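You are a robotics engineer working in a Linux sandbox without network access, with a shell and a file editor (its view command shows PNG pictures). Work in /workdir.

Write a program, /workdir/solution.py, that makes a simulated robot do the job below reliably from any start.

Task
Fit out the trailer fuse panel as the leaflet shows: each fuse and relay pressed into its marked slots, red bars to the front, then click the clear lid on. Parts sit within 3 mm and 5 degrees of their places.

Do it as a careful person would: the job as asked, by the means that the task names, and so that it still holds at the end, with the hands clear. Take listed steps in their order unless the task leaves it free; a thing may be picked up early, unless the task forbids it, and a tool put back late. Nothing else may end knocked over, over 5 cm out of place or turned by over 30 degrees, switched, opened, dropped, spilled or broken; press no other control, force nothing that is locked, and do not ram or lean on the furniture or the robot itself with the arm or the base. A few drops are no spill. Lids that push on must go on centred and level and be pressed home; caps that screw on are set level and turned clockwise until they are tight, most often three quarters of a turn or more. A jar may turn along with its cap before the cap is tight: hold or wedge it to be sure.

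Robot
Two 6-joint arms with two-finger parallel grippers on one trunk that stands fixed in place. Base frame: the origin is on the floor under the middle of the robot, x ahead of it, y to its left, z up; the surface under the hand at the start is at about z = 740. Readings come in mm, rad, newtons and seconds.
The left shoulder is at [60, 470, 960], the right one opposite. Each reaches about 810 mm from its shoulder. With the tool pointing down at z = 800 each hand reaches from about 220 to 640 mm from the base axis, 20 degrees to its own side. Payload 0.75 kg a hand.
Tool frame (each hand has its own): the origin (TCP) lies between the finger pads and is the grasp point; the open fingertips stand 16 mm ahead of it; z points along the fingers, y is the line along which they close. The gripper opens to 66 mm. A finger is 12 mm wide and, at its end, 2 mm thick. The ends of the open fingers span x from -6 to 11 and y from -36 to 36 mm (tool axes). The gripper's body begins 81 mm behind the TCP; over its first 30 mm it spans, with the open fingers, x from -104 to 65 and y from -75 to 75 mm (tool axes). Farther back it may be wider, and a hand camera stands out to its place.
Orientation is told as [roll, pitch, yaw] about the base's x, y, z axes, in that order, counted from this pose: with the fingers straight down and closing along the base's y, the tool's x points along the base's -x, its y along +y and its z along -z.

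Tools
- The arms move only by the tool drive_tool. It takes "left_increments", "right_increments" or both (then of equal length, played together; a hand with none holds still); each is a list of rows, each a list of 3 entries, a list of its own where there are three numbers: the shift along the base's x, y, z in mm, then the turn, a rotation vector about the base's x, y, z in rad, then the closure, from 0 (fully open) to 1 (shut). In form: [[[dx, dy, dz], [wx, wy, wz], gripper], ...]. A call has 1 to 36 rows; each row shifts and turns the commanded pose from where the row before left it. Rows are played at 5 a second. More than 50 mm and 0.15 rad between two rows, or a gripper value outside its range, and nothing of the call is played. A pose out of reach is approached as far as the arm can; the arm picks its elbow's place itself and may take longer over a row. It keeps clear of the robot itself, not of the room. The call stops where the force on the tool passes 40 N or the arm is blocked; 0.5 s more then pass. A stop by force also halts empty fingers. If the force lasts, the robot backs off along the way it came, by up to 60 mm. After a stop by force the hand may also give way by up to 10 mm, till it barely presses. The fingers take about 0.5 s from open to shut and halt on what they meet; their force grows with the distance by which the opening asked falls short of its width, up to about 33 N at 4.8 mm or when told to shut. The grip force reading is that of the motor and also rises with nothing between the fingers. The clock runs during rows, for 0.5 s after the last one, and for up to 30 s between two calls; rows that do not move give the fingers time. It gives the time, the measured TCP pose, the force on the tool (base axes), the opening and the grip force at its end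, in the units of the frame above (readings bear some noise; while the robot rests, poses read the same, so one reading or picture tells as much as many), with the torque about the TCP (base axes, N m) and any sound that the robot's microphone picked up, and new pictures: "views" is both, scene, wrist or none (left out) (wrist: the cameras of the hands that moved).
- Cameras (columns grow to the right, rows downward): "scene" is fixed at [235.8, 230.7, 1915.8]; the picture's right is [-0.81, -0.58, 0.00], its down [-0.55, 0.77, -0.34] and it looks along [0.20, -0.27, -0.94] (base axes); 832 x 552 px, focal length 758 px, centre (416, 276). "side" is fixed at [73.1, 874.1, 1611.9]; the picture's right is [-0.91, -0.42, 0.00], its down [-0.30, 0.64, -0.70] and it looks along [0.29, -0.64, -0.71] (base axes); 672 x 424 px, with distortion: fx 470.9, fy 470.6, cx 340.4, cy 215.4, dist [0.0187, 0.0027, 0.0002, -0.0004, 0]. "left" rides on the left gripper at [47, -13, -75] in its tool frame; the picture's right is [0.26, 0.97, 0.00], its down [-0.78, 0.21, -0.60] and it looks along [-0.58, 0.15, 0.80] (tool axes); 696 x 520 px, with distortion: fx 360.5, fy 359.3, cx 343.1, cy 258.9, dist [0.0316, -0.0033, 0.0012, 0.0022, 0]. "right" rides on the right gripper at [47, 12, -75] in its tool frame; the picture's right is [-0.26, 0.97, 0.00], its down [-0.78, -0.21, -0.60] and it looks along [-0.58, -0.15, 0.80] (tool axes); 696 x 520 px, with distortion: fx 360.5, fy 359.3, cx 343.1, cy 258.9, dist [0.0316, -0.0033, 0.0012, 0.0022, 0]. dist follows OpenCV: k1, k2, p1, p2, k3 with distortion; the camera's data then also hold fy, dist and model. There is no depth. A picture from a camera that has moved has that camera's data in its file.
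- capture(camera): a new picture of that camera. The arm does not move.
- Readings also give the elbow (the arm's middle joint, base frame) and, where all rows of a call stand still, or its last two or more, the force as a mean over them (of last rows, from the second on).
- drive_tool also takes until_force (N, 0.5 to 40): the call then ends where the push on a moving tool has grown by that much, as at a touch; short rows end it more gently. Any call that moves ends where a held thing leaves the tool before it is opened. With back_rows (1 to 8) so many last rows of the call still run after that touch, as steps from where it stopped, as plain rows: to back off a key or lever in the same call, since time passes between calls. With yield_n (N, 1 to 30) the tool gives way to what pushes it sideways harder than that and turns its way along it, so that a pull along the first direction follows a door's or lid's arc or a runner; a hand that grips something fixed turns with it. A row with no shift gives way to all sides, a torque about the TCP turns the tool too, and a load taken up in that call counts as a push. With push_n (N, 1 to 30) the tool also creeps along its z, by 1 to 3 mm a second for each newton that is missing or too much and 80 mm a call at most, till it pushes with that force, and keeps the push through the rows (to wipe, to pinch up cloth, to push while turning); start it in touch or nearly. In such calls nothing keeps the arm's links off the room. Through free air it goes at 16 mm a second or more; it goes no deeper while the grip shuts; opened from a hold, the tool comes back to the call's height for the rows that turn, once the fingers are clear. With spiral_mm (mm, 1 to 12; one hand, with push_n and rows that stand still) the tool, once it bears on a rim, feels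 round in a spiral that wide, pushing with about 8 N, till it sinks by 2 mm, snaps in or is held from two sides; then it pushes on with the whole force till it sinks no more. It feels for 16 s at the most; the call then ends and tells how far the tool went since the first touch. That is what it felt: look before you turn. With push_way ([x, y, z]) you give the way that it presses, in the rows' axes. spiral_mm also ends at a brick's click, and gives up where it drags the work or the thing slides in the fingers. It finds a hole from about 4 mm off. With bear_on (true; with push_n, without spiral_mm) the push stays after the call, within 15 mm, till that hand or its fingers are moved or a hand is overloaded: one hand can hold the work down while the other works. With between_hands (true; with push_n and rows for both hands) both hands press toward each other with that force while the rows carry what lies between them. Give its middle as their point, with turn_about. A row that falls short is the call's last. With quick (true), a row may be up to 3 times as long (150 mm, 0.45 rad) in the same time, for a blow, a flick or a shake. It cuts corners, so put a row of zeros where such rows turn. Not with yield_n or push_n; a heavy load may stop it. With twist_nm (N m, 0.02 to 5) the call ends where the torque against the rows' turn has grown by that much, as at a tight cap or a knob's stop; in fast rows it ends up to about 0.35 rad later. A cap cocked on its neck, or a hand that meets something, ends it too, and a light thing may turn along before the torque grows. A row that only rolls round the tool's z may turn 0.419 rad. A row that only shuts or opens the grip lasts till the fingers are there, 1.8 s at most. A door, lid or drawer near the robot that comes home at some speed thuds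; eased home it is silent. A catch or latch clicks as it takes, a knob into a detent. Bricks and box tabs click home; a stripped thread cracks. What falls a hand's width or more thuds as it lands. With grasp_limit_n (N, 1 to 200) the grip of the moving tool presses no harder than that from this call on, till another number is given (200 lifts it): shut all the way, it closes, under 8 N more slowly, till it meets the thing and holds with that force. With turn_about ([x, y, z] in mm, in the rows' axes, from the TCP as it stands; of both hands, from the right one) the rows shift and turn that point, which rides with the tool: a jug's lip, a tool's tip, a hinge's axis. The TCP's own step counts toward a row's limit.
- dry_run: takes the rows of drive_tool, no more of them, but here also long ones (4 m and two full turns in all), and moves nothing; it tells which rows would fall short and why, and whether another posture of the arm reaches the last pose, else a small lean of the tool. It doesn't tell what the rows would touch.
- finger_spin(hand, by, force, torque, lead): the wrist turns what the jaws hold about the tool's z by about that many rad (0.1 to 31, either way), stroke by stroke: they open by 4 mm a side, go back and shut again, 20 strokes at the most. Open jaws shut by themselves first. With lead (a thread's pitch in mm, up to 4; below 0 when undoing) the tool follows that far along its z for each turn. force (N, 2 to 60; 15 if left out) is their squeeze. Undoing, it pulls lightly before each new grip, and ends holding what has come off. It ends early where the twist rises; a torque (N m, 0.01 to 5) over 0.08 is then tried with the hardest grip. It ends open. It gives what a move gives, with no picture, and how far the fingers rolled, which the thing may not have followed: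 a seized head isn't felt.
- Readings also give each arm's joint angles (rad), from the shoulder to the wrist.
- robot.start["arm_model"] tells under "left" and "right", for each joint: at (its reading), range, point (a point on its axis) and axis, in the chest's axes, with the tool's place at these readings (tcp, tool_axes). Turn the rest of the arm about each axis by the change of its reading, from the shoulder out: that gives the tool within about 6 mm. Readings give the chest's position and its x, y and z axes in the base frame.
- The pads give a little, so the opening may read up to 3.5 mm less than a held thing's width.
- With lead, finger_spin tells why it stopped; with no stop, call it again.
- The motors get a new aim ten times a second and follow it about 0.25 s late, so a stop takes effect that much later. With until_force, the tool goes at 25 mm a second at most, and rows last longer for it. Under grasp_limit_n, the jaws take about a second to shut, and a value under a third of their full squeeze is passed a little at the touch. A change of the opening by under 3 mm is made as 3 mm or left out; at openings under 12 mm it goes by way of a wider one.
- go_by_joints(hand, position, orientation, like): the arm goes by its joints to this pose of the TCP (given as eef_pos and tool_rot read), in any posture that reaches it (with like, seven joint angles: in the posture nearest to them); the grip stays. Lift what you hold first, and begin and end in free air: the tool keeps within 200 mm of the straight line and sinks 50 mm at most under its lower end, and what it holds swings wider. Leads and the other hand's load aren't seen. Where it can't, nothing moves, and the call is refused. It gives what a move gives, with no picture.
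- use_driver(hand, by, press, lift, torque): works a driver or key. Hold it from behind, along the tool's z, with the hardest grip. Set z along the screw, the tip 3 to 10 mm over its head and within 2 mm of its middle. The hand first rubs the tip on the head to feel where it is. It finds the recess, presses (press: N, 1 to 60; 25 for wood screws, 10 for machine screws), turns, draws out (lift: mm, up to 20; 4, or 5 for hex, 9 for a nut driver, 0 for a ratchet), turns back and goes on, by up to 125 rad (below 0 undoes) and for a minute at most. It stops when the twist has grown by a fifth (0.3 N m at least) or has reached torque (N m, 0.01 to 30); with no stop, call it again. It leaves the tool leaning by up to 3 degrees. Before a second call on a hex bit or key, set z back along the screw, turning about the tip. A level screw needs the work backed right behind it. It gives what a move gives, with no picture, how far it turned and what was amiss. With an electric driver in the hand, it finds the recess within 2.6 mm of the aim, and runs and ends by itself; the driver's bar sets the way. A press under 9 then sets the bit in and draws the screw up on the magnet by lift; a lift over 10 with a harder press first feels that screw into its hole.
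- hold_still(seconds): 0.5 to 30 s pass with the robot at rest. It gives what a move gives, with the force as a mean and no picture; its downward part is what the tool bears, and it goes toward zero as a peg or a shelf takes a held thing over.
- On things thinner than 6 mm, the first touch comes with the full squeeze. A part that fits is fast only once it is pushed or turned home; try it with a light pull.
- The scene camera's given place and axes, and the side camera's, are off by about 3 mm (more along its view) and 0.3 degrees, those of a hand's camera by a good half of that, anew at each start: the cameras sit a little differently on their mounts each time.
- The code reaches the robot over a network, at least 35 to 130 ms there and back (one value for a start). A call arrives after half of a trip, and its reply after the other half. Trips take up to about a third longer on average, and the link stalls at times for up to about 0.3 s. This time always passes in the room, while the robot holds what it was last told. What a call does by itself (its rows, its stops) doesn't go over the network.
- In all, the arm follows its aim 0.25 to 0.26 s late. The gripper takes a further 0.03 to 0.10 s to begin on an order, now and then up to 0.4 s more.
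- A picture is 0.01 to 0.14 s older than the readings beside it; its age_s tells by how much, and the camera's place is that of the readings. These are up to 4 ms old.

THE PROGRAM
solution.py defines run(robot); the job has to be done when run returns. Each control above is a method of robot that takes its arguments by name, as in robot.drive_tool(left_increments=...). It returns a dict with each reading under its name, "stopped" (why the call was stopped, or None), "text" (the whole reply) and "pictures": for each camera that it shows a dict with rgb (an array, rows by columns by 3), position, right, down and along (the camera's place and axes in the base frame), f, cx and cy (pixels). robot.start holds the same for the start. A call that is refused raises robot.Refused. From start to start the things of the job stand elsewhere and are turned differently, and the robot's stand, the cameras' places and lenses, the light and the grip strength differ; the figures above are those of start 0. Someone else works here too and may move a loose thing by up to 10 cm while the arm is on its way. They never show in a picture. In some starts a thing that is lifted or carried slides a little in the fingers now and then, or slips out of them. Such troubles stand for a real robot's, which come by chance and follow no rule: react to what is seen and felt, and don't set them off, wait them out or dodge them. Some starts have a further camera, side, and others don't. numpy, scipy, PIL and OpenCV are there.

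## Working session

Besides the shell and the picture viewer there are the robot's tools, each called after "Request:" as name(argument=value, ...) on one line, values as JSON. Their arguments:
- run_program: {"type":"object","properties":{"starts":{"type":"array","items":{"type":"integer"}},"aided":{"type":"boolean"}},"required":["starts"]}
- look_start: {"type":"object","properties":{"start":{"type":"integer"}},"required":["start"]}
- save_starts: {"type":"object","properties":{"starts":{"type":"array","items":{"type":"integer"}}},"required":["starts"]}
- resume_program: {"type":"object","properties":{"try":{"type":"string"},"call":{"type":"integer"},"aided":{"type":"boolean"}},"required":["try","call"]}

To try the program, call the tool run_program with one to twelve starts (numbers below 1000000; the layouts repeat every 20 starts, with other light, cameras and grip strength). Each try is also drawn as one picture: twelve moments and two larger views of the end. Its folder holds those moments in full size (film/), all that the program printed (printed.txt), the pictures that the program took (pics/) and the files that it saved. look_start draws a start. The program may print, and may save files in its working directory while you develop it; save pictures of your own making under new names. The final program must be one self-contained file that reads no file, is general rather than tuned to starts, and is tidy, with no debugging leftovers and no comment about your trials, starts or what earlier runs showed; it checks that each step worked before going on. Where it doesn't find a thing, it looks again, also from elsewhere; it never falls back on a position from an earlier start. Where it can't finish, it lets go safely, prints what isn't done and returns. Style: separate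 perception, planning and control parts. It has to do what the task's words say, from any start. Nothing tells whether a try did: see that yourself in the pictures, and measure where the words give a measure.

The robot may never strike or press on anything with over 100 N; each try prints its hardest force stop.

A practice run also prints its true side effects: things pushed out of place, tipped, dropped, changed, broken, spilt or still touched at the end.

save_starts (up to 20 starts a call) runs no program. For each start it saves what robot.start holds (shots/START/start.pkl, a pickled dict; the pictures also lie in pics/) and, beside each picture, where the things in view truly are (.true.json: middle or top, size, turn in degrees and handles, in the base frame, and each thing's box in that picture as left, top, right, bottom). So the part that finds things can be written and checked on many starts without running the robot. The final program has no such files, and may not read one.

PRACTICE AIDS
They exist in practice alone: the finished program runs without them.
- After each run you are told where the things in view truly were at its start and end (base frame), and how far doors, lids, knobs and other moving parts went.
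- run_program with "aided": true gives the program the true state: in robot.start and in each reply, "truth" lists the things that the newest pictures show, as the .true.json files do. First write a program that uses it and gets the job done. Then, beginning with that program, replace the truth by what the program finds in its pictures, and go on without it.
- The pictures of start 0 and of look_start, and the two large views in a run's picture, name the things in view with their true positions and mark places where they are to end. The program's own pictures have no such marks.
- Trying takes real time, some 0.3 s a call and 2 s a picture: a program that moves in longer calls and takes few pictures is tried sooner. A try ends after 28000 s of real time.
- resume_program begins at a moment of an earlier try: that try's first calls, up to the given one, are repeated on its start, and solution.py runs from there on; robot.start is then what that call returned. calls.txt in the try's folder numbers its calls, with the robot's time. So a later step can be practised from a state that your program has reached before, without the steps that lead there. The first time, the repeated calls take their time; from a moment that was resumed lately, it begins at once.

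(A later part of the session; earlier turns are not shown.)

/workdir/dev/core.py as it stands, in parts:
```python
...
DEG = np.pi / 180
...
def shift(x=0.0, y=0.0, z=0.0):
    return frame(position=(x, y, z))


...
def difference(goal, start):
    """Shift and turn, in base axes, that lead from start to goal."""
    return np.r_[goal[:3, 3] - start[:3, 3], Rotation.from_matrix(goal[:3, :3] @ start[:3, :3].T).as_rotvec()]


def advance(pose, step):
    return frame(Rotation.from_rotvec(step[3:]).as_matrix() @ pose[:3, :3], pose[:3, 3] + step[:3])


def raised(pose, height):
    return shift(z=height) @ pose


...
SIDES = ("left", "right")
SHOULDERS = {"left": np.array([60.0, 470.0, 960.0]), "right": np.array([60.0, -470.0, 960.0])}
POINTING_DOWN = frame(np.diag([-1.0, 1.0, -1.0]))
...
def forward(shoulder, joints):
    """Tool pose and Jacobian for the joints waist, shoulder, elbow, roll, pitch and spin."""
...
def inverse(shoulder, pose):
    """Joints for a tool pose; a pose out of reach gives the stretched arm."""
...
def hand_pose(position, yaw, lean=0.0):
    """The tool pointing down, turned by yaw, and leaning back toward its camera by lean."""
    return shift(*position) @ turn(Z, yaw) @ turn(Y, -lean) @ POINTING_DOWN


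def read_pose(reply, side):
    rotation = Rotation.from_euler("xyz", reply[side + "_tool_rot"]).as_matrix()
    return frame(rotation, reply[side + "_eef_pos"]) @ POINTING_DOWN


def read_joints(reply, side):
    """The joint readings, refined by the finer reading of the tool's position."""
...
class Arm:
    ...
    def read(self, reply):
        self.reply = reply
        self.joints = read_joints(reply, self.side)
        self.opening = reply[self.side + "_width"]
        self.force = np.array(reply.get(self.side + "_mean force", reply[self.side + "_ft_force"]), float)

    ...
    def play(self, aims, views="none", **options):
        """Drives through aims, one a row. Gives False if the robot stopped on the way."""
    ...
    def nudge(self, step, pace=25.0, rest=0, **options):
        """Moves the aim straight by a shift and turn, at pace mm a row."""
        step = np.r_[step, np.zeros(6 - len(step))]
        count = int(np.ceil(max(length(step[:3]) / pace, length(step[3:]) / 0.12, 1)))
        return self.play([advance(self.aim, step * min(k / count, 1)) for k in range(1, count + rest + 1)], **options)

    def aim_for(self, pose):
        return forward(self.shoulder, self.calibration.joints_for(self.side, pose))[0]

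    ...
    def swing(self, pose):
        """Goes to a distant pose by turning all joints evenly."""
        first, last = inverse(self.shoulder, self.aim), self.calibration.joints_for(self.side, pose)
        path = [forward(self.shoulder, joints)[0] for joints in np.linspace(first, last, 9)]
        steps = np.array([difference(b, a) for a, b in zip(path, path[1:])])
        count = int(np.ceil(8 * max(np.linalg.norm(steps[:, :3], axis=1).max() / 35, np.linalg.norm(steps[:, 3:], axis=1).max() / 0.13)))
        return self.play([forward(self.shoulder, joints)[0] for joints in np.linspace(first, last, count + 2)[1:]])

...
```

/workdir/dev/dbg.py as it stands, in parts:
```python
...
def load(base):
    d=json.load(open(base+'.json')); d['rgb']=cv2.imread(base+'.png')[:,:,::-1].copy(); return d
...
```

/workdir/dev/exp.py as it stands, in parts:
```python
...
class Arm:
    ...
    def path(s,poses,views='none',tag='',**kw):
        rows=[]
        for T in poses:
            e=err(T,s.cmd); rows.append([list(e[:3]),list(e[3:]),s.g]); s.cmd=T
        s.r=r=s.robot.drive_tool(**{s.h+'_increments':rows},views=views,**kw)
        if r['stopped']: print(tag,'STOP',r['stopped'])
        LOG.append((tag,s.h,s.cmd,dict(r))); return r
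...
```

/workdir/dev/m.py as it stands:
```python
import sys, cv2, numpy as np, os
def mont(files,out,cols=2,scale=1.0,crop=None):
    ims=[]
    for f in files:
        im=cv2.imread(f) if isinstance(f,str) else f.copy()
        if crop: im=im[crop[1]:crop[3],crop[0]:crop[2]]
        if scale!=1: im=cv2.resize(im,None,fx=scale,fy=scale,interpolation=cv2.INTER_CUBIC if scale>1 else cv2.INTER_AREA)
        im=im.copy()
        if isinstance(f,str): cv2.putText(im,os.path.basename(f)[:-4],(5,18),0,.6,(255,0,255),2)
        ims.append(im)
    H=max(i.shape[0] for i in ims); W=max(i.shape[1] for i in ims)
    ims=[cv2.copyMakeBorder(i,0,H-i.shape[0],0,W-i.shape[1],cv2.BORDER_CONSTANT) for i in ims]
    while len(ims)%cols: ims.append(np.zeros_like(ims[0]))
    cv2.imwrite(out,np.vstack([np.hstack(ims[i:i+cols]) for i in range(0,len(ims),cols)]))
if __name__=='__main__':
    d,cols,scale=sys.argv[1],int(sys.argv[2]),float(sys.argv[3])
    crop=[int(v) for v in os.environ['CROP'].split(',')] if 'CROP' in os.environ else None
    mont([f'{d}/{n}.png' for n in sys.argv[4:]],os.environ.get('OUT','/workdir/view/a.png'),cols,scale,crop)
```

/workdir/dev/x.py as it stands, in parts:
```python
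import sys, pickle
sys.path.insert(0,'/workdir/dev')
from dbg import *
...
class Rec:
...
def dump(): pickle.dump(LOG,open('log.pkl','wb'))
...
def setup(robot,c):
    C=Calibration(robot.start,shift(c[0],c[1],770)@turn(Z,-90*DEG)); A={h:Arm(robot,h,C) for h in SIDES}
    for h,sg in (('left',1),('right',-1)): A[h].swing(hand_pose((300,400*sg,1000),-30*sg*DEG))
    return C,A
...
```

```bash
cd /workdir; cat > dev/t22.py <<'E'
from dbg import *
L=pickle.load(open(sys.argv[1],'rb'))
aim={h:read_pose(L[0][2],h) for h in SIDES}; R=[]
for i,(n,kw,r) in enumerate(L[1:],1):
    for h in SIDES:
        if h+'_increments' in kw:
            for row in kw[h+'_increments']: aim[h]=advance(aim[h],np.r_[row[0],row[1]])
            q=read_joints(r,h); qa=inverse(SHOULDERS[h],aim[h]); T,J=forward(SHOULDERS[h],q); w=np.r_[r[h+'_ft_force'],np.array(r[h+'_torque'])*1e3]
            R.append((i,h,len(kw[h+'_increments']),(qa-q)*1e3,J.T@w/1e3,qa))
for i,h,n,lag,tau,qa in R[int(sys.argv[2]):int(sys.argv[3])]: print(i,h[0],n,'lag',np.round(lag,1),'tau',np.round(tau,2),'qa',np.round(qa*1e3,1))
E
cd dev; python3 t22.py ../runs/014_start3/log.pkl 2 52
```

```text
3 l 15 lag [-11.1  -4.5   5.2  21.3 -39.7  -6.9] tau [-0.28  0.46  1.56  0.04  1.18 -0.06] qa [-786.6  701.3 1124.2 -244.  1104.8  871.1]
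4 l 10 lag [-14.9  -4.   19.6  23.7 -37.  -15.2] tau [-0.31 -0.73 -0.57 -0.13 -0.14 -0.02] qa [-786.6  756.3 1179.8 -259.8  997.7  902.8]
5 l 10 lag [-13.1  -2.1  12.3  23.4 -35.  -16.5] tau [-0.38 -0.99 -0.68 -0.22 -0.12 -0.05] qa [-801.6  753.2 1198.3 -234.6  961.4  885.5]
6 l 10 lag [-12.4  -5.4  18.9  20.5 -35.5  -7.7] tau [ 0.31 -0.77 -0.36  0.04  0.02 -0.04] qa [-799.8  754.  1192.3 -236.4  962.6  886.4]
7 l 10 lag [-14.   -3.9  19.2  25.5 -39.7 -16.4] tau [ 0.22 -0.67 -0.57  0.   -0.17 -0.02] qa [-799.2  751.8 1196.8 -238.6  962.2  892.6]
8 l 10 lag [-13.4  -3.8  20.7  21.8 -44.  -15.8] tau [ 0.09 -1.03 -0.84 -0.09 -0.23 -0.05] qa [-800.2  752.3 1198.2 -235.4  959.4  888. ]
9 l 10 lag [-13.5  -2.7  13.5  26.8 -32.2 -16.9] tau [ 0.21 -0.22 -0.29 -0.02 -0.14 -0.06] qa [-800.1  752.5 1199.7 -237.1  955.5  887.2]
10 l 10 lag [-14.2  -1.2  17.7  23.  -39.1 -14.5] tau [ 0.32 -1.17 -0.81  0.02 -0.18 -0.01] qa [-800.1  753.2 1195.3 -234.3  962.5  886.5]
11 l 3 lag [ -7.9 -32.3   0.7  21.4 -30.4 -25.8] tau [-0.19  1.2   0.75  0.16  0.12  0.06] qa [-786.6  701.3 1124.2 -244.  1104.8  871.1]
12 l 10 lag [-13.9  -4.8  19.1  21.3 -37.  -12.1] tau [-0.15 -1.33 -1.05 -0.2  -0.31 -0.04] qa [-786.6  756.3 1179.8 -259.8  997.7  902.8]
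13 l 10 lag [-10.2  -6.5  22.6  20.8 -38.3 -17.1] tau [-0.09 -0.93 -0.66 -0.1  -0.13 -0.02] qa [-800.7  752.3 1198.  -237.2  961.2  888.8]
14 l 10 lag [-11.6  -0.6  12.   19.3 -35.4 -11.3] tau [ 0.02 -1.45 -1.08 -0.16 -0.28 -0.06] qa [-796.9  749.8 1202.2 -238.9  959.6  885.6]
15 l 10 lag [-11.9  -2.8  15.3  22.2 -35.3 -12. ] tau [ 0.3  -0.95 -0.63 -0.   -0.15 -0.04] qa [-797.8  753.8 1195.1 -240.1  961.3  889.9]
16 l 10 lag [-17.5  -8.2  25.6  23.8 -42.1 -17.4] tau [ 0.18 -1.03 -0.95 -0.04 -0.37 -0.03] qa [-798.3  753.6 1195.2 -238.4  962.1  890.5]
17 l 10 lag [-13.   -7.4  23.8  23.7 -39.2 -14.3] tau [ 0.44 -1.21 -0.93  0.04 -0.26 -0.03] qa [-802.5  750.  1202.  -236.5  957.8  886.6]
18 l 10 lag [-11.   -8.3  27.   21.  -43.7 -12.9] tau [ 0.13 -1.18 -0.87 -0.08 -0.25 -0.05] qa [-800.5  749.1 1203.2 -236.3  958.2  887.9]
19 l 3 lag [ -0.6 -37.1  11.7  21.3 -31.4 -16.9] tau [0.13 1.86 1.22 0.27 0.22 0.04] qa [-786.6  701.3 1124.2 -244.  1104.8  871.1]
20 l 10 lag [ -3.1  -4.5  14.3  23.2 -32.  -13.2] tau [-0.29 -0.8  -0.7  -0.19 -0.2  -0.07] qa [-786.6  756.3 1179.8 -259.8  997.7  902.8]
21 l 10 lag [ -9.1  -6.9  23.   26.7 -42.9 -17.8] tau [-0.2  -0.69 -0.2  -0.1   0.16 -0.04] qa [-789.8  752.3 1193.7 -235.6  965.8  888.1]
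22 l 10 lag [-13.6   2.7  10.4  24.4 -33.1 -12.5] tau [ 0.76 -0.76 -0.75  0.17 -0.32 -0.01] qa [-795.8  749.6 1202.5 -232.7  955.   884.4]
23 l 10 lag [-15.2   0.1  10.9  23.1 -33.5 -15. ] tau [ 0.44 -1.   -0.88 -0.   -0.3  -0.07] qa [-798.8  756.1 1194.  -234.9  961.6  889. ]
24 l 10 lag [-14.2  -1.3  12.2  20.9 -32.9 -10.7] tau [ 0.57 -1.3  -1.03  0.04 -0.32 -0.03] qa [-800.9  756.2 1191.7 -236.1  963.5  888.2]
25 l 10 lag [-12.4  -4.2  22.8  16.6 -39.6  -4. ] tau [ 0.13 -1.17 -0.89 -0.07 -0.24 -0.01] qa [-800.9  755.3 1192.  -238.2  964.3  891. ]
26 l 10 lag [-10.8  -0.9   9.1  25.2 -31.2 -19.3] tau [-0.06 -1.22 -0.86 -0.09 -0.21 -0.02] qa [-799.6  753.1 1199.3 -241.8  959.9  896.5]
27 l 15 lag [ -4.3  -8.5 -14.2   2.1  12.6 -15.6] tau [-0.41  0.63 -1.22  0.12 -1.07 -0.  ] qa [-1048.3   567.8  1450.5   653.1   915.  -1401.6]
28 l 10 lag [ -4.   17.  -18.7  -9.7  12.9   2.6] tau [ 0.7  -1.05 -0.59  0.28  0.16  0.01] qa [-1048.3   642.   1485.7   711.    830.1 -1491.5]
29 l 10 lag [ -4.6  19.8 -18.   -1.8  10.7 -10.7] tau [ 0.7  -1.27 -0.91  0.33  0.   -0.01] qa [-1052.2   659.1  1466.5   701.2   843.2 -1488.7]
30 l 10 lag [ -4.3  21.2 -27.7 -12.2  21.    1.1] tau [-0.05 -1.27 -1.04  0.2  -0.19 -0.01] qa [-1052.9   661.8  1467.6   708.9   840.9 -1502. ]
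31 l 10 lag [ -5.3  18.8 -20.9  -6.8  12.3  -4.9] tau [ 0.27 -1.52 -1.08  0.35 -0.1   0.03] qa [-1052.7   662.8  1460.8   702.1   848.1 -1494.1]
32 l 10 lag [ -5.6  19.1 -23.5  -3.2  13.2  -8.5] tau [-0.18 -1.15 -0.74  0.14 -0.07  0.03] qa [-1053.4   661.4  1463.6   703.5   844.1 -1495.7]
33 l 10 lag [ -5.5  21.7 -25.1  -9.5  19.1  -2.7] tau [-0.27 -1.07 -0.84  0.17 -0.17  0.03] qa [-1053.8   661.2  1462.6   706.5   843.5 -1498.7]
34 l 10 lag [ -3.   22.2 -23.   -6.8  13.3  -3.4] tau [ 0.31 -1.28 -0.99  0.33 -0.13  0.03] qa [-1053.8   663.   1461.1   703.1   847.5 -1495.6]
35 l 3 lag [  2.4  -5.8 -32.1  -3.3  13.8   3.4] tau [ 0.05  1.14  0.48 -0.17 -0.11 -0.02] qa [-1048.3   567.8  1450.5   653.1   915.  -1401.6]
36 l 10 lag [ -4.2  15.7  -9.5   1.9   4.3 -13.4] tau [ 0.47 -0.93 -0.46  0.21  0.14  0.02] qa [-1048.3   642.   1485.7   711.    830.1 -1491.5]
37 l 10 lag [ -5.   11.5 -13.4  -1.3  14.8  -8.5] tau [-0.31 -0.91 -0.73  0.14 -0.16  0.03] qa [-1052.4   657.8  1475.7   712.5   834.6 -1504.5]
38 l 10 lag [ -5.1  12.8 -16.2  -2.5  15.9  -6. ] tau [ 0.13 -0.8  -0.46  0.15  0.04  0.03] qa [-1053.3   653.5  1472.3   709.8   844.8 -1500. ]
39 l 10 lag [ -4.2  15.6 -15.   -8.1   9.4  -4.4] tau [ 0.02 -1.08 -0.83  0.24 -0.1   0.02] qa [-1053.4   654.4  1470.3   708.9   845.6 -1498.3]
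40 l 10 lag [ -2.9  19.7 -23.2  -9.5  14.3  -5.4] tau [ 0.13 -1.12 -0.86  0.28 -0.08  0.03] qa [-1052.8   656.6  1470.5   704.7   841.4 -1496.5]
41 l 10 lag [ -2.4  20.2 -26.9  -9.5  16.5   0.4] tau [ 0.21 -1.25 -0.98  0.25 -0.11 -0.01] qa [-1051.7   660.2  1464.8   702.4   843.6 -1496.8]
42 l 10 lag [ -3.8  17.4 -21.3  -7.   14.9  -5.7] tau [ 0.15 -1.17 -0.85  0.22 -0.08 -0.  ] qa [-1051.    661.6  1460.6   701.9   845.7 -1492.9]
43 l 3 lag [ -1.2  -4.8 -32.1 -11.7  19.8  13.6] tau [ 0.2   0.89 -0.11  0.01 -0.4  -0.04] qa [-1048.3   567.8  1450.5   653.1   915.  -1401.6]
44 l 10 lag [ -0.8  15.7 -18.4  -4.8  15.   -4.4] tau [-0.14 -0.76 -0.78  0.19 -0.22  0.04] qa [-1048.3   642.   1485.7   711.    830.1 -1491.5]
45 l 10 lag [ -1.9  20.8 -27.1 -10.   19.4   0.3] tau [-0.31 -0.79 -0.6   0.13 -0.12  0.07] qa [-1049.1   657.8  1466.8   706.    845.2 -1495.7]
46 l 10 lag [ -3.   20.7 -26.8 -12.8  18.5   5.9] tau [ 0.34 -0.6  -0.43  0.17  0.01  0.01] qa [-1050.2   662.8  1458.4   701.1   849.6 -1491.2]
47 l 10 lag [ -3.7  20.5 -24.7  -7.8  16.3  -2.2] tau [-0.17 -0.91 -0.87  0.19 -0.23  0.03] qa [-1051.    662.7  1458.8   699.1   848.9 -1487.4]
48 l 10 lag [ -4.2  17.9 -21.2  -5.1  14.8  -6.7] tau [-0.43 -0.95 -0.75  0.11 -0.18  0.03] qa [-1051.7   662.6  1460.3   701.9   847.1 -1491.7]
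49 l 10 lag [ -4.   16.6 -23.2  -9.6  19.7   0.9] tau [ 0.26 -0.56 -0.48  0.17 -0.05  0.03] qa [-1052.3   660.7  1463.2   704.6   845.5 -1496.2]
50 l 10 lag [ -3.8  14.3 -20.9  -9.8  21.2   1.7] tau [-0.03 -0.92 -0.64  0.15 -0.08  0.02] qa [-1052.3   659.2  1462.8   702.5   848.5 -1492.4]
51 l 3 lag [  5.5  15.3 -39.3  -7.   20.9  -0.2] tau [ 0.13  0.33  1.5  -0.21  1.03 -0.05] qa [-1041.    666.1  1213.7   405.1  1079.  -1201.4]
52 l 10 lag [ -3.4  21.2 -26.    0.7  14.4  -9. ] tau [ 0.19 -0.49 -0.29  0.15  0.01  0.09] qa [-1041.    726.7  1262.1   431.8   979.3 -1253.1]
```

```bash
cd /workdir; cat > solution.py <<'E'
import sys
sys.path.insert(0,'/workdir/dev')
from x import *
def run(robot):
    try: main(Rec(robot))
    finally: dump()
def stroke(a,bottom,sway,H=45,down=(.6,.3,.1,0),**kw):
    top=raised(bottom,H); q=inverse(a.shoulder,top); up=max(top[2,3]-a.aim[2,3],0)
    ex=forward(a.shoulder,q+sway)[0]
    return a.play([raised(a.aim,up/2),raised(a.aim,up),ex,ex,top,top]+[raised(bottom,H*k) for k in down],**kw)
def main(robot):
    C,A=setup(robot,(450,-30))
    a=A['right']; T=hand_pose([450,-30,840],20*DEG,20*DEG); a.swing(raised(T,45)); sway=np.array((14,-25,35,30,0,30))*1e-3
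    b=a.aim_for(T); S=np.array([1,1,1,1e3,1e3,1e3])
    def rep(tag,b): print(tag,np.round(difference(a.pose,b)*S,1),np.round((a.joints-inverse(a.shoulder,b))*1e3,1))
    for i in range(6): stroke(a,b,sway); rep('same',b)
    for i in range(10): c=shift(.25*i,0,0)@b; stroke(a,c,sway); rep('x%.2f'%(.25*i),c)
    for i in range(5): stroke(a,b,sway,down=(.6,.3,.1,0,0,0,0)); rep('rest',b)
    for i in range(5): stroke(a,b,sway,down=np.linspace(.9,0,20)); rep('slow',b)
    for i in range(5): stroke(a,b,sway,down=(0,)); rep('fast',b)
    for i in range(5): stroke(a,b,sway,until_force=30); rep('until',b)
    for i in range(5): stroke(a,b,sway,quick=True); rep('quick',b)
    for i in range(6): a.nudge([0,0,-.01]); rep('tiny',b)
    rot=Rotation.from_matrix((b@POINTING_DOWN)[:3,:3]).as_euler('xyz')
    for i in range(6):
        a.nudge([0,0,40]); a.read(robot.go_by_joints(hand='right',position=b[:3,3].tolist(),orientation=rot.tolist())); a.aim=b; rep('joints',b)
    print(a.reply['text'])
    for i in range(3): a.nudge([0,0,0]); rep('zero',b)
E
```

```text
(no output)
```

Request:
run_program(starts=[3], aided=true)

```text
start 3: the program ran to its end; ended at 166 s after 65 calls; force stops 0; side effects: none; picture: runs/015_start3/film.png
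truly, at the start (base frame, mm): plug-in relay middle [440.0, -211.0, 767.0], turned -13.0 degrees; plug-in relay middle [503.0, -225.0, 767.0], turned -103.0 degrees; plug-in relay middle [378.0, -197.0, 767.0], turned 167.0 degrees; maxi fuse middle [466.0, 222.0, 765.0], turned -61.0 degrees; maxi fuse middle [385.0, 178.0, 765.0], turned -61.0 degrees; maxi fuse middle [507.0, 244.0, 765.0], turned -61.0 degrees; maxi fuse middle [426.0, 200.0, 765.0], turned -61.0 degrees; clear panel lid middle [297.0, 2.0, 770.0], turned -99.0 degrees; wooden fuse block middle [446.0, 211.0, 750.0], turned -61.0 degrees; banded short socket middle [360.0, 385.0, 759.0], turned -61.0 degrees; wooden relay block middle [440.0, -211.0, 750.0], turned -103.0 degrees; banded short socket middle [435.0, 380.0, 759.0], turned -77.0 degrees; banded deep socket middle [520.0, 380.0, 778.0], turned -109.0 degrees; banded short socket middle [370.0, 450.0, 759.0], turned -135.0 degrees; banded short socket middle [445.0, 445.0, 759.0], turned -93.0 degrees; fuse panel leaflet middle [682.0, -89.0, 873.0], turned -83.0 degrees
truly, at the end (base frame, mm): plug-in relay middle [440.0, -211.0, 767.0], turned -13.0 degrees; plug-in relay middle [503.0, -225.0, 767.0], turned -103.0 degrees; plug-in relay middle [378.0, -197.0, 767.0], turned 167.0 degrees; maxi fuse middle [466.0, 222.0, 765.0], turned -61.0 degrees; maxi fuse middle [385.0, 178.0, 765.0], turned -61.0 degrees; maxi fuse middle [507.0, 244.0, 765.0], turned -61.0 degrees; maxi fuse middle [426.0, 200.0, 765.0], turned -61.0 degrees; clear panel lid middle [297.0, 2.0, 770.0], turned -99.0 degrees; wooden relay block middle [440.0, -211.0, 750.0], turned -103.0 degrees; fuse panel leaflet middle [682.0, -89.0, 873.0],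 turned -83.0 degrees; wooden fuse block middle [446.0, 211.0, 750.0], turned -61.0 degrees; banded short socket middle [360.0, 385.0, 759.0], turned -61.0 degrees; banded short socket middle [370.0, 450.0, 759.0], turned -135.0 degrees; banded short socket middle [435.0, 380.0, 759.0], turned -77.0 degrees; banded short socket middle [445.0, 445.0, 759.0], turned -93.0 degrees; banded deep socket middle [520.0, 380.0, 778.0], turned -109.0 degrees
.2 -19.7  13.4  18.2   1.  -25.6]
until [-2.8 -0.6  5.7  9.5  8.9 15.5] [ -2.9 -19.8  15.7  22.2  -2.7 -27.5]
until [-0.4 -1.5  3.3  4.9  6.4  9.1] [ -5.1 -11.3   8.5  15.1  -0.8 -20.7]
until [-2.3 -0.5  3.1  2.8  7.7 15.5] [ -1.6 -11.7   9.4  16.1   0.5 -24.5]
until [-0.9 -0.3  5.6  7.4  5.8 13.7] [ -3.7 -14.3   6.4  17.9   1.2 -25.6]
quick [-1.4  0.7  5.4  9.8  7.  13.1] [ -2.6 -12.9   4.3  20.2   0.9 -24.7]
quick [-2.5  0.7  4.5  8.1  7.1 14. ] [ -0.8 -13.4   8.3  18.3  -0.9 -22.5]
quick [-2.2  0.3  4.9  7.1  7.4 12.9] [ -1.5 -13.7   7.2  18.1   1.6 -22.6]
quick [-2.5 -0.7  4.2  9.2  9.7 13.5] [ -3.4 -16.5  14.9  22.   -4.1 -25.6]
quick [-2.4 -1.   5.3  8.4  4.5 12.1] [ -1.9 -20.   18.5  15.   -5.8 -19.5]
tiny [-2.5 -1.3  4.1  7.4  5.9 10.2] [ -2.2 -18.   18.5  14.9  -5.9 -17.6]
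tiny [-2.5 -1.4  3.9  7.   6.1 10.1] [ -2.3 -17.7  18.6  14.8  -5.8 -17.6]
tiny [-2.6 -1.5  3.7  6.6  6.5 10.2] [ -2.3 -18.   19.8  14.8  -6.3 -17.6]
tiny [-2.7 -1.4  3.5  7.3  6.1 10.6] [ -2.1 -17.9  20.4  14.9  -7.8 -17.6]
tiny [-2.6 -1.6  3.3  7.3  6.6 10.1] [ -2.5 -17.7  20.6  15.3  -7.9 -17.7]
tiny [-2.5 -1.6  3.   6.9  6.9 10. ] [ -2.6 -17.   20.2  15.2  -7.7 -17.7]
joints [-0.8 -2.5 -6.1 -7.8  8.2  0.6] [-2.4  6.7  6.8  2.6 -2.9 -3.5]
joints [-1.  -2.3 -5.9 -8.3  7.9  1.3] [-1.8  6.2  6.9  2.  -2.5 -3.5]
joints [-0.5 -2.1 -6.4 -7.8  7.5  1. ] [-2.2  8.4  4.5  2.  -2.9 -3.6]
joints [ -1.6  -2.2  -6.2 -10.9  12.3   3.4] [-1.6  8.2  2.9  6.2  3.7 -8.5]
joints [-1.8 -1.9 -5.4 -9.8 13.   4.4] [ -1.6   7.    2.4   8.1   4.5 -10.5]
joints [-1.7 -1.8 -6.2 -9.7 13.   4.7] [ -1.6   8.6   2.    8.1   3.3 -10.5]
t: 163.3
left_eef_pos: [298.3, 399.5, 1003.8]
left_tool_rot: [-0.023, -0.004, -0.522]
left_ft_force: [0.2, 0.2, -0.1]
left_torque: [0.0, 0.0, 0.0]
left_width: 65.9
left_gripper_force: 0.1
left_joint angles: [0.271, -0.346, 0.0, 2.114, 0.023, 1.375, -0.257]
left_elbow: [16.1, 481.9, 1262.1]
right_eef_pos: [448.3, -31.8, 833.8]
right_tool_rot: [-0.005, -0.335, 0.354]
right_ft_force: [0.9, 0.1, 1.5]
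right_torque: [-0.05, 0.05, 0.02]
right_width: 65.9
right_gripper_force: 0.1
right_joint angles: [0.906, 0.766, 0.0, 1.187, -0.223, 0.915, 0.663]
right_elbow: [215.1, -271.9, 1135.0]
chest position: [0.0, 0.0, 959.8]
chest axes: [[1.0, 0.0, 0.0], [0.0, 1.0, 0.0], [0.0, 0.0, 1.0]]
zero [-1.7 -1.8 -6.7 -8.8 12.9  3.4] [-1.6  9.   3.1  7.9  1.2 -8.7]
zero [-1.7 -2.  -6.9 -9.4 13.4  3.1] [-1.9  9.2  3.5  7.9  1.5 -8.7]
zero [-1.8 -2.1 -7.1 -9.8 13.7  3.1] [-1.8  9.3  3.7  7.9  1.6 -8.7]
```

```bash
cd /workdir; head -32 runs/015_start3/printed.txt
```

```text
same [-2.5 -0.5  2.9  8.4  6.  17.5] [ -2.3 -15.8  18.8  17.8 -10.6 -25.7]
same [-3.5  0.   1.9  3.6  7.9 15.2] [  0.6 -11.4  13.5  15.1  -3.7 -20.6]
same [-3.1 -0.7  0.9 10.5  9.9 15.9] [ -3.1 -14.2  22.3  22.1 -14.9 -25.6]
same [-1.8 -0.1  2.   6.   5.7 13.5] [ -1.9 -10.2  11.4  14.8  -6.2 -20.7]
same [-2.6 -0.3  1.3  7.2  7.1  9.8] [ -1.2 -10.9  15.   15.   -8.2 -15.7]
same [-2.7 -0.1  0.9 10.3  6.9 14.2] [ -1.8 -12.2  19.1  17.9 -14.6 -20.7]
x0.00 [-0.9 -1.4  2.6  6.6  5.   7.2] [ -4.  -12.3  13.4  13.   -6.1 -15.6]
x0.25 [-3.   0.4  1.5 10.   7.4 12.8] [ -0.8 -11.9  16.3  17.9 -11.3 -19. ]
x0.50 [-3.7 -1.   2.   9.6 10.6 14.1] [ -2.3 -16.8  23.   21.8 -11.5 -23.5]
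x0.75 [-1.8 -2.3  1.4  4.6  5.5 11.6] [ -3.8 -14.4  21.3  12.7 -10.7 -18.9]
x1.00 [-2.5 -1.1  1.6  7.7  3.  10.3] [ -1.2 -15.1  22.7  10.5 -14.6 -13.2]
x1.25 [-3.  -1.4  2.   8.7  6.6 15.5] [ -2.7 -17.7  25.5  17.2 -14.8 -22.7]
x1.50 [-0.3  0.5  2.3 11.5  7.7  9.8] [ -4.8  -6.9   4.   20.6  -5.3 -22.2]
x1.75 [-2.3 -1.7  0.9  7.3  5.  12.8] [ -3.  -15.   24.6  13.5 -15.9 -18.6]
x2.00 [-1.5 -1.5  1.9  5.3 10.2  9.2] [ -4.5 -10.7  11.6  18.5  -2.4 -21.1]
x2.25 [-1.2 -0.8  1.3  7.7  4.4 12.3] [ -3.4 -11.   15.8  14.  -11.8 -19.5]
rest [-3.3  0.4  1.   6.5  8.1 12.6] [  0.4  -9.9  13.8  16.   -7.3 -17.6]
rest [-2.2 -1.1  1.5  5.7  6.7 16.2] [ -3.  -12.8  17.7  16.3  -9.8 -24.5]
rest [-2.2 -1.6  3.3  7.6  9.6 12.6] [ -4.3 -16.3  17.6  20.4  -5.7 -24.7]
rest [-1.1  0.6  2.   7.3  3.9 11.4] [ -1.6  -7.4   6.7  13.1  -5.9 -17.5]
rest [-1.4 -1.1  1.7  9.3  6.1  9.2] [ -3.9 -12.5  17.   15.9 -11.4 -17.6]
slow [-2.6 -0.8  1.1  2.4 11.  12.9] [ -2.   -8.9  10.6  17.9  -0.7 -22.6]
slow [-2.7 -0.1  3.7  8.6  4.7 13.9] [ -0.8 -16.2  16.9  15.1  -8.3 -19.6]
slow [-2.5 -0.3  3.5  6.6 10.  13.4] [ -2.4 -13.1  10.5  20.4  -0.8 -24.6]
slow [-1.5 -0.6  4.1 10.6 10.   9.2] [ -4.5 -14.1  10.7  22.3  -2.7 -22.6]
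slow [-1.3 -0.7  4.4  6.3  6.9  9.2] [ -3.1 -13.2   8.1  16.2   0.9 -19.5]
fast [-1.3  1.5  2.5  9.7 10.7 11.9] [ -2.7  -4.8  -1.3  23.2   0.8 -24.6]
fast [-0.4  2.   3.5  8.  12.4 11.4] [ -3.5  -1.2 -12.3  25.2  10.4 -27.6]
fast [-2.2  0.5  6.1  9.1  4.4 12.9] [ -0.8 -17.    9.9  16.2  -1.  -20.6]
fast [-3.7 -0.8  6.9  9.8 10.5  9.7] [ -1.5 -23.1  17.3  21.9   1.  -20.6]
fast [-1.5 -1.8  7.6  5.5  6.  16.2] [ -4.5 -22.   13.5  18.2   2.8 -29.7]
until [-2.9 -0.4  6.3  6.4  6.9 16. ] [ -1.2 -19.7  13.4  18.2   1.  -25.6]
```

```bash
cd /workdir; cat >> dev/x.py <<'E'
def goj(a,q):
    T=forward(a.shoulder,q)[0]; rot=Rotation.from_matrix((T@POINTING_DOWN)[:3,:3]).as_euler('xyz')
    a.read(a.robot.go_by_joints(hand=a.side,position=T[:3,3].tolist(),orientation=rot.tolist())); a.aim=T
E
cat > solution.py <<'E'
import sys
sys.path.insert(0,'/workdir/dev')
from x import *
def run(robot):
    try: main(Rec(robot))
    finally: dump()
def main(robot):
    C,A=setup(robot,(450,-30))
    a=A['right']; T=hand_pose([450,-30,840],20*DEG,20*DEG); a.swing(raised(T,45))
    q0=inverse(a.shoulder,T); goj(a,q0)
    for j,st in enumerate((1,3,2,1.5,1.5,1.5)):
        t=time.time()
        for k in list(range(1,9))+list(range(7,-9,-1))+list(range(-7,1)):
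            q=q0.copy(); q[j]+=k*st*1e-3; t0=a.reply['t']; goj(a,q); print(j,'%5.1f'%(k*st),np.round((a.joints-q0)*1e3,1),'%.1f'%(a.reply['t']-t0))
        print('real',time.time()-t)
E
```

```text
(no output)
```

Request:
run_program(starts=[3], aided=true)

```text
start 3: the program ran to its end; ended at 160 s after 196 calls; force stops 0; side effects: none; picture: runs/016_start3/film.png
truly, at the start (base frame, mm): plug-in relay middle [440.0, -211.0, 767.0], turned -13.0 degrees; plug-in relay middle [503.0, -225.0, 767.0], turned -103.0 degrees; plug-in relay middle [378.0, -197.0, 767.0], turned 167.0 degrees; maxi fuse middle [466.0, 222.0, 765.0], turned -61.0 degrees; maxi fuse middle [385.0, 178.0, 765.0], turned -61.0 degrees; maxi fuse middle [507.0, 244.0, 765.0], turned -61.0 degrees; maxi fuse middle [426.0, 200.0, 765.0], turned -61.0 degrees; clear panel lid middle [297.0, 2.0, 770.0], turned -99.0 degrees; wooden fuse block middle [446.0, 211.0, 750.0], turned -61.0 degrees; banded short socket middle [360.0, 385.0, 759.0], turned -61.0 degrees; wooden relay block middle [440.0, -211.0, 750.0], turned -103.0 degrees; banded short socket middle [435.0, 380.0, 759.0], turned -77.0 degrees; banded deep socket middle [520.0, 380.0, 778.0], turned -109.0 degrees; banded short socket middle [370.0, 450.0, 759.0], turned -135.0 degrees; banded short socket middle [445.0, 445.0, 759.0], turned -93.0 degrees; fuse panel leaflet middle [682.0, -89.0, 873.0], turned -83.0 degrees
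truly, at the end (base frame, mm): plug-in relay middle [440.0, -211.0, 767.0], turned -13.0 degrees; plug-in relay middle [503.0, -225.0, 767.0], turned -103.0 degrees; plug-in relay middle [378.0, -197.0, 767.0], turned 167.0 degrees; maxi fuse middle [466.0, 222.0, 765.0], turned -61.0 degrees; maxi fuse middle [385.0, 178.0, 765.0], turned -61.0 degrees; maxi fuse middle [507.0, 244.0, 765.0], turned -61.0 degrees; maxi fuse middle [426.0, 200.0, 765.0], turned -61.0 degrees; clear panel lid middle [297.0, 2.0, 770.0], turned -99.0 degrees; wooden relay block middle [440.0, -211.0, 750.0], turned -103.0 degrees; fuse panel leaflet middle [682.0, -89.0, 873.0], turned -83.0 degrees; wooden fuse block middle [446.0, 211.0, 750.0], turned -61.0 degrees; banded short socket middle [360.0, 385.0, 759.0], turned -61.0 degrees; banded short socket middle [370.0, 450.0, 759.0], turned -135.0 degrees; banded short socket middle [435.0, 380.0, 759.0], turned -77.0 degrees; banded short socket middle [445.0, 445.0, 759.0], turned -93.0 degrees; banded deep socket middle [520.0, 380.0, 778.0], turned -109.0 degrees
1 18.6  8.   1.8 11.   0.3] 0.8
4   9.0 [ 0.3 18.8  8.   1.  10.9  0.4] 0.7
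4   7.5 [ 0.3 18.8  8.1  0.9 13.   0.4] 0.8
4   6.0 [ 0.4 19.2  7.   1.  13.6  0.4] 0.8
4   4.5 [ 0.3 19.2  6.7  1.2  8.2 -1.5] 0.8
4   3.0 [ 0.3 19.2  6.7  1.1  8.2  0.4] 0.7
4   1.5 [ 0.3 19.3  6.5  1.   8.   0.4] 0.8
4   0.0 [ 0.3 19.3  6.5  1.   8.   0.4] 0.8
4  -1.5 [ 0.3 19.7  6.4  1.1  2.9  0.4] 0.8
4  -3.0 [ 0.2 19.6  7.   1.1  1.4  0.4] 0.8
4  -4.5 [ 0.1 19.6  6.9  1.1  1.3  0.4] 0.7
4  -6.0 [ 0.2 19.7  6.8  1.1  1.2  0.4] 0.8
4  -7.5 [ 0.3 19.8  6.6  1.  -6.   0.5] 0.8
4  -9.0 [ 0.3 20.   6.6  1.  -6.   0.5] 0.8
4 -10.5 [ 0.2 19.8  6.9  1.1 -5.7  0.4] 0.8
4 -12.0 [ 0.2 19.8  6.9  1.1 -5.7  0.4] 0.7
4 -10.5 [ 0.4 20.2  6.   1.  -4.4  0.4] 0.8
4  -9.0 [ 0.3 20.1  5.9  0.9 -4.4  0.4] 0.8
4  -7.5 [ 0.4 20.2  6.   1.  -4.3  0.5] 0.8
4  -6.0 [ 0.3 20.2  6.6  1.1 -5.8  0.5] 0.7
4  -4.5 [ 0.4 20.1  6.8  1.1 -5.6  0.5] 0.8
4  -3.0 [ 0.3 19.6  8.4  1.  -5.8  0.5] 0.8
4  -1.5 [ 0.3 19.8  8.6  1.1 -5.7  0.5] 0.8
4   0.0 [ 0.3 19.4  9.7  1.  -6.2  0.5] 0.8
real 25.309475898742676
5   1.5 [ 0.3 19.2 10.2  1.1 -6.   0.5] 0.7
5   3.0 [ 0.4 19.2 10.3  1.1 -6.   0.5] 0.8
5   4.5 [ 0.3 19.3 10.4  1.1 -5.9  0.5] 0.8
5   6.0 [ 0.7 19.  10.4 -0.8 -0.9  5.4] 0.8
5   7.5 [ 0.7 19.  10.4 -0.8 -0.9  5.4] 0.8
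5   9.0 [ 0.7 19.  10.4 -0.8 -0.9  5.4] 0.8
5  10.5 [ 0.7 18.9 10.4 -0.8 -0.9  5.4] 0.7
5  12.0 [ 0.7 18.9 10.4 -0.8 -0.9  5.4] 1.0
5  10.5 [ 0.7 19.  10.1 -0.9 -1.1  5.4] 0.8
5   9.0 [ 0.7 18.8 10.1 -0.9 -1.   5.4] 0.8
5   7.5 [ 0.7 18.8 10.1 -0.9 -1.   5.4] 0.7
5   6.0 [ 0.7 18.8 10.1 -0.9 -1.   5.4] 0.8
5   4.5 [ 0.7 19.   9.9 -0.9  0.7  5.4] 0.8
5   3.0 [ 0.7 19.   9.9 -0.9  0.7  5.4] 0.8
5   1.5 [ 0.8 18.9 10.  -0.9  0.8  5.4] 0.8
5   0.0 [ 0.8 18.9 10.  -0.9  0.8  5.4] 0.8
5  -1.5 [ 0.5 18.9  9.8  0.9  2.6  0.3] 0.7
5  -3.0 [ 0.5 18.8  9.8  0.9  2.7  0.3] 0.8
5  -4.5 [ 0.5 18.8  9.8  0.9  2.7  0.3] 0.8
5  -6.0 [ 0.5 18.8  9.8  0.9  2.7  0.3] 0.7
5  -7.5 [ 0.5 18.9  9.5  0.9  2.5  0.3] 0.8
5  -9.0 [ 0.5 18.7 10.   1.1  2.9 -5.5] 0.8
5 -10.5 [ 0.6 19.2  8.8  1.1  3.4 -5.5] 0.8
5 -12.0 [ 0.5 19.1  8.7  1.1  3.3 -5.5] 0.8
5 -10.5 [ 0.5 19.1  8.7  1.1  3.3 -5.5] 0.8
5  -9.0 [ 0.6 19.1  8.6  1.1  3.3 -5.5] 0.7
5  -7.5 [ 0.5 19.4  8.   1.   4.  -5.5] 0.8
5  -6.0 [ 0.5 19.4  8.   1.   4.  -5.5] 0.8
5  -4.5 [ 0.5 19.3  7.9  1.   4.  -5.5] 0.8
5  -3.0 [ 0.6 19.3  7.8  1.1  3.9 -5.5] 0.8
5  -1.5 [ 0.5 19.3  7.7  1.1  5.8 -5.5] 0.7
5   0.0 [ 0.5 19.8  6.7  1.2  6.4 -5.5] 0.8
real 22.647582292556763
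```

```bash
cd /workdir; head -132 runs/016_start3/printed.txt | awk 'NR%2==0 || /real/'
```

```text
0   2.0 [-2.7 12.7 -0.2  4.3  4.5 -6.6] 0.8
0   4.0 [ 0.3 12.7  2.6  2.1  3.6 -3.5] 0.7
0   6.0 [ 1.7 12.7  3.3  2.1  4.2 -1.6] 0.8
0   8.0 [ 4.2 13.3  3.4  1.3  3.9  0.4] 0.8
0   6.0 [ 4.5 13.7  4.3  1.2  2.8  0.3] 0.8
0   4.0 [ 4.5 14.   4.6  1.2  2.8  0.3] 0.8
0   2.0 [ 4.6 14.   4.6 -0.5  5.8 -1.5] 0.8
0   0.0 [ 4.4 14.6  4.1 -0.6  5.9 -1.5] 0.8
0  -2.0 [ 4.2 14.8  4.6 -0.6  4.3 -1.5] 0.7
0  -4.0 [-0.6 15.   4.9  6.3  4.4 -1.6] 0.8
0  -6.0 [-1.9 15.3  4.6  5.8  4.3 -1.7] 0.8
0  -8.0 [-3.4 15.2  5.7  4.1  0.  -1.7] 0.8
0  -6.0 [-3.7 15.4  6.4  4.1  4.  -1.5] 0.8
0  -4.0 [-3.8 15.5  6.5  4.   4.1 -1.5] 0.7
0  -2.0 [-3.8 16.1  6.   4.   4.2 -1.5] 0.8
0   0.0 [-3.4 16.3  6.1  2.2  4.1 -1.6] 0.8
real 24.47328281402588
1   3.0 [-3.6 16.5  5.9  2.   2.9 -1.6] 0.8
1   9.0 [-2.8 22.2  8.5  6.2  6.1 -3.6] 0.8
1  15.0 [-3.4 23.3  8.1  8.1 -0.8 -5.6] 0.8
1  21.0 [-2.8 31.3  8.5  2.4  4.1 -3.5] 0.8
1  21.0 [-3.1 32.1  8.   2.1  1.2 -1.7] 0.8
1  15.0 [-2.7 32.   8.2  2.1  6.2 -1.7] 0.8
1   9.0 [-2.7 33.2  6.3  2.2  9.9 -1.7] 0.8
1   3.0 [-2.6 33.   6.3  2.2  6.  -1.7] 0.8
1  -3.0 [-2.2 32.6  5.9  3.7  5.9 -1.6] 0.7
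1  -9.0 [-1.7 29.4  6.9  2.2  1.4 -1.5] 0.8
1 -15.0 [-2.  26.1  6.3 -1.1  9.9  0.4] 0.8
1 -21.0 [-1.5 17.3  6.7  2.2 -0.7 -3.5] 0.8
1 -21.0 [-1.7 14.5  6.   2.   1.  -1.6] 0.8
1 -15.0 [-1.6 13.8  6.6  2.1  4.  -1.6] 0.8
1  -9.0 [-1.4 13.7  6.7  2.1  3.1 -1.6] 0.8
1  -3.0 [-1.4 13.3  7.3  2.2 -2.3 -1.5] 0.8
real 22.52705693244934
2   4.0 [-1.2 13.6  8.1  4.1  0.6 -1.7] 0.8
2   8.0 [-1.3 14.7 15.5  4.  -2.8 -1.7] 0.8
2  12.0 [-1.4 14.7 21.7  1.  -4.3  0.3] 0.8
2  16.0 [-1.5 15.1 22.3 -1.1 -1.1  0.3] 0.8
2  12.0 [-1.  15.2 22.8 -2.8 -0.7  0.4] 0.8
2   8.0 [-0.9 15.  18.  -2.7  9.8  0.5] 0.8
2   4.0 [-1.  15.1 17.9 -2.7  4.5  0.5] 0.8
2   0.0 [-0.6 15.4 15.6 -2.7  3.   0.4] 0.8
2  -4.0 [-0.4 15.6  6.4 -2.6  9.8  0.4] 0.8
2  -8.0 [-0.2 15.9  5.1 -2.9  6.4  0.5] 0.8
2 -12.0 [ 0.1 15.7  3.8 -2.9  6.1  0.5] 0.8
2 -16.0 [ 0.4 16.6 -5.4 -2.9  8.4  0.5] 0.8
2 -12.0 [ 0.1 16.6 -5.6 -2.9  1.3  0.5] 0.8
2  -8.0 [-0.3 16.6 -3.7  3.9  6.2  1.4] 0.8
2  -4.0 [-0.3 16.9 -0.7  4.   1.1  1.5] 0.8
2   0.0 [ 0.1 17.   4.3  4.   1.1  1.4] 0.8
real 25.1179141998291
3   1.5 [ 0.3 17.2  4.4  2.2  1.   1.6] 0.8
3   4.5 [ 0.3 17.4  4.6  2.2  1.1  1.6] 0.7
3   7.5 [-0.  17.1  6.3  9.  -0.9  1.5] 0.8
3  10.5 [-0.  17.5  6.6  9.1 -0.9  1.5] 0.8
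3  10.5 [ 0.  17.   8.3  9.  -2.9  1.5] 0.8
3   7.5 [ 0.3 17.3  8.4  9.2 -2.9  1.6] 0.8
3   4.5 [-0.1 17.4  8.7 10.9 -2.8  1.5] 0.8
3   1.5 [-0.  17.2  9.7  2.   2.6  1.5] 0.8
3  -1.5 [-0.1 17.6  8.8  2.1  3.3  1.5] 0.7
3  -4.5 [ 0.  17.6  8.8  1.9  4.2  1.4] 0.8
3  -7.5 [-0.1 17.6  8.4  1.8  4.   0.3] 0.7
3 -10.5 [-0.  18.2  7.8 -5.1  4.   0.4] 0.8
3 -10.5 [-0.  18.3  7.6 -5.2  3.8  0.3] 0.8
3  -7.5 [-0.1 18.3  7.6 -5.1  3.8 -1.6] 0.7
3  -4.5 [-0.  18.8  6.4 -5.1  6.2 -1.6] 0.8
3  -1.5 [ 0.1 18.8  6.2 -5.2  6.1  0.3] 0.7
real 26.715059280395508
```

```bash
cd /workdir; cat >> dev/x.py <<'E'
def goj(a,q):
    T=forward(a.shoulder,q)[0]; rot=Rotation.from_matrix((T@POINTING_DOWN)[:3,:3]).as_euler('xyz')
    like=np.insert(q*([-1,1,1,-1,1,-1] if a.side=='left' else 1),2,0.)
    a.read(a.robot.go_by_joints(hand=a.side,position=T[:3,3].tolist(),orientation=rot.tolist(),like=like.tolist())); a.aim=T
E
sed -i 's/for j,st in enumerate((1,3,2,1.5,1.5,1.5)):/for j,st in ((4,1),(5,1),(3,1),(0,1),(2,2)):/' solution.py
```

```text
(no output)
```

Request:
run_program(starts=[3], aided=true)

```text
start 3: the program ran to its end; ended at 135 s after 164 calls; force stops 0; side effects: none; picture: runs/017_start3/film.png
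truly, at the start (base frame, mm): plug-in relay middle [440.0, -211.0, 767.0], turned -13.0 degrees; plug-in relay middle [503.0, -225.0, 767.0], turned -103.0 degrees; plug-in relay middle [378.0, -197.0, 767.0], turned 167.0 degrees; maxi fuse middle [466.0, 222.0, 765.0], turned -61.0 degrees; maxi fuse middle [385.0, 178.0, 765.0], turned -61.0 degrees; maxi fuse middle [507.0, 244.0, 765.0], turned -61.0 degrees; maxi fuse middle [426.0, 200.0, 765.0], turned -61.0 degrees; clear panel lid middle [297.0, 2.0, 770.0], turned -99.0 degrees; wooden fuse block middle [446.0, 211.0, 750.0], turned -61.0 degrees; banded short socket middle [360.0, 385.0, 759.0], turned -61.0 degrees; wooden relay block middle [440.0, -211.0, 750.0], turned -103.0 degrees; banded short socket middle [435.0, 380.0, 759.0], turned -77.0 degrees; banded deep socket middle [520.0, 380.0, 778.0], turned -109.0 degrees; banded short socket middle [370.0, 450.0, 759.0], turned -135.0 degrees; banded short socket middle [445.0, 445.0, 759.0], turned -93.0 degrees; fuse panel leaflet middle [682.0, -89.0, 873.0], turned -83.0 degrees
truly, at the end (base frame, mm): plug-in relay middle [440.0, -211.0, 767.0], turned -13.0 degrees; plug-in relay middle [503.0, -225.0, 767.0], turned -103.0 degrees; plug-in relay middle [378.0, -197.0, 767.0], turned 167.0 degrees; maxi fuse middle [466.0, 222.0, 765.0], turned -61.0 degrees; maxi fuse middle [385.0, 178.0, 765.0], turned -61.0 degrees; maxi fuse middle [507.0, 244.0, 765.0], turned -61.0 degrees; maxi fuse middle [426.0, 200.0, 765.0], turned -61.0 degrees; clear panel lid middle [297.0, 2.0, 770.0], turned -99.0 degrees; wooden relay block middle [440.0, -211.0, 750.0], turned -103.0 degrees; fuse panel leaflet middle [682.0, -89.0, 873.0],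 turned -83.0 degrees; wooden fuse block middle [446.0, 211.0, 750.0], turned -61.0 degrees; banded short socket middle [360.0, 385.0, 759.0], turned -61.0 degrees; banded short socket middle [370.0, 450.0, 759.0], turned -135.0 degrees; banded short socket middle [435.0, 380.0, 759.0], turned -77.0 degrees; banded short socket middle [445.0, 445.0, 759.0], turned -93.0 degrees; banded deep socket middle [520.0, 380.0, 778.0], turned -109.0 degrees
.8 18.4  8.6  1.   6.4  1.3] 0.8
0   6.0 [ 3.9 18.3  8.5  1.1  6.4  1.3] 0.8
0   5.0 [ 3.9 18.3  8.5  1.1  6.4  1.3] 0.8
0   4.0 [ 3.8 18.3  8.5  1.1  6.4  0.4] 0.8
0   3.0 [ 4.  18.3  8.4  1.   6.3  0.3] 0.7
0   2.0 [ 4.1 18.6  8.4  1.1 -2.7  0.3] 0.8
0   1.0 [ 4.1 18.7  8.4  1.1 -2.8  0.3] 0.8
0   0.0 [ 4.  18.9  8.3  1.1 -3.   0.3] 0.8
0  -1.0 [ 3.9 18.8  8.4  1.1 -2.9  0.3] 0.8
0  -2.0 [ 1.6 19.   8.4  1.  -2.8  0.4] 0.7
0  -3.0 [ 1.5 19.   8.6  1.1 -3.7  0.4] 0.8
0  -4.0 [ 1.2 18.5  9.8  0.9 -4.2  1.3] 0.8
0  -5.0 [ 0.8 18.9  9.7 -0.9 -3.4  1.5] 0.8
0  -6.0 [ 0.1 19.   9.9 -1.1 -3.3  1.4] 0.8
0  -7.0 [-0.9 18.8  9.7 -0.8 -3.4  1.5] 0.7
0  -8.0 [-1.8 18.8  9.6 -1.  -3.4  1.4] 0.8
0  -7.0 [-2.2 18.9  9.8 -0.7 -3.4  1.4] 0.8
0  -6.0 [-2.4 18.6 10.3 -0.7 -2.9  1.4] 0.8
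0  -5.0 [-2.5 18.7 10.4 -0.7 -2.8  1.4] 0.8
0  -4.0 [-2.5 18.8 10.5 -0.7 -2.9  1.4] 0.7
0  -3.0 [-2.5 18.7 10.7 -0.7 -2.7  1.4] 0.8
0  -2.0 [-2.5 18.8 10.7 -0.7 -2.7  1.4] 0.8
0  -1.0 [-2.5 18.8 10.7 -0.7 -2.7  1.4] 0.8
0   0.0 [-2.4 19.  10.7 -0.6 -0.7  1.4] 0.8
real 25.113744497299194
2   2.0 [-2.1 19.1 10.5 -1.  -0.8  1.5] 0.7
2   4.0 [-2.2 19.2 12.  -1.1 -5.5  1.4] 0.8
2   6.0 [-2.3 19.4 12.2  5.9  4.6  1.4] 0.8
2   8.0 [-2.3 19.2 12.1  5.8  1.7  0.3] 0.8
2  10.0 [-2.2 19.1 13.9  5.8 -0.5  0.3] 0.8
2  12.0 [-2.3 19.4 20.3  5.7 -6.1  0.3] 0.7
2  14.0 [-2.  19.1 20.8  5.8  4.4  0.3] 0.8
2  16.0 [-1.7 19.2 20.8  4.   4.3  0.4] 0.8
2  14.0 [-1.6 19.1 20.9  4.1  4.4  0.4] 0.8
2  12.0 [-1.5 19.3 20.6  4.1  8.1  0.4] 0.7
2  10.0 [-1.5 19.2 20.4  4.1  8.1  0.4] 0.8
2   8.0 [-1.5 19.2 20.3  6.1  5.9 -3.5] 0.8
2   6.0 [-1.9 19.  20.   7.8  5.8 -3.7] 0.8
2   4.0 [-2.  18.9 18.2 -1.   5.9 -1.6] 0.8
2   2.0 [-1.3 19.2 13.7 -0.8 10.2 -1.6] 0.8
2   0.0 [-1.6 19.6 13.5 -0.9 -1.  -1.6] 0.7
2  -2.0 [-1.6 19.6 13.5 -0.9 -1.  -1.6] 0.8
2  -4.0 [-1.5 19.5 13.1 -0.9  2.7 -1.5] 0.8
2  -6.0 [-1.6 18.9 10.1  1.   5.9 -1.6] 0.8
2  -8.0 [-1.7 19.4 -0.3  1.1 11.2 -1.5] 0.7
2 -10.0 [-1.5 19.7 -2.3  1.1 13.1 -1.6] 0.8
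2 -12.0 [-1.6 19.7 -2.2  1.1 11.2 -1.6] 0.8
2 -14.0 [-1.  19.9 -2.6  1.3  1.1 -1.6] 0.8
2 -16.0 [-0.9 19.7 -2.5  1.2  0.9  0.3] 0.8
2 -14.0 [-0.9 19.8 -2.7  1.2  1.1  0.3] 0.7
2 -12.0 [-0.8 19.7 -2.5  1.2  4.3  0.3] 0.8
2 -10.0 [-0.8 20.2 -3.5  1.2  4.   0.3] 0.8
2  -8.0 [-0.8 19.9 -3.   1.1  3.7  0.3] 0.8
2  -6.0 [-0.7 20.1 -3.2  1.1  0.6  0.3] 0.8
2  -4.0 [-1.  19.9  6.3 -0.7 -5.9  0.5] 0.7
2  -2.0 [-1.1 19.8  6.5 -0.8  4.2  1.4] 0.8
2   0.0 [-1.1 19.9  6.4 -0.9  4.1  1.3] 0.8
real 24.02135920524597
```

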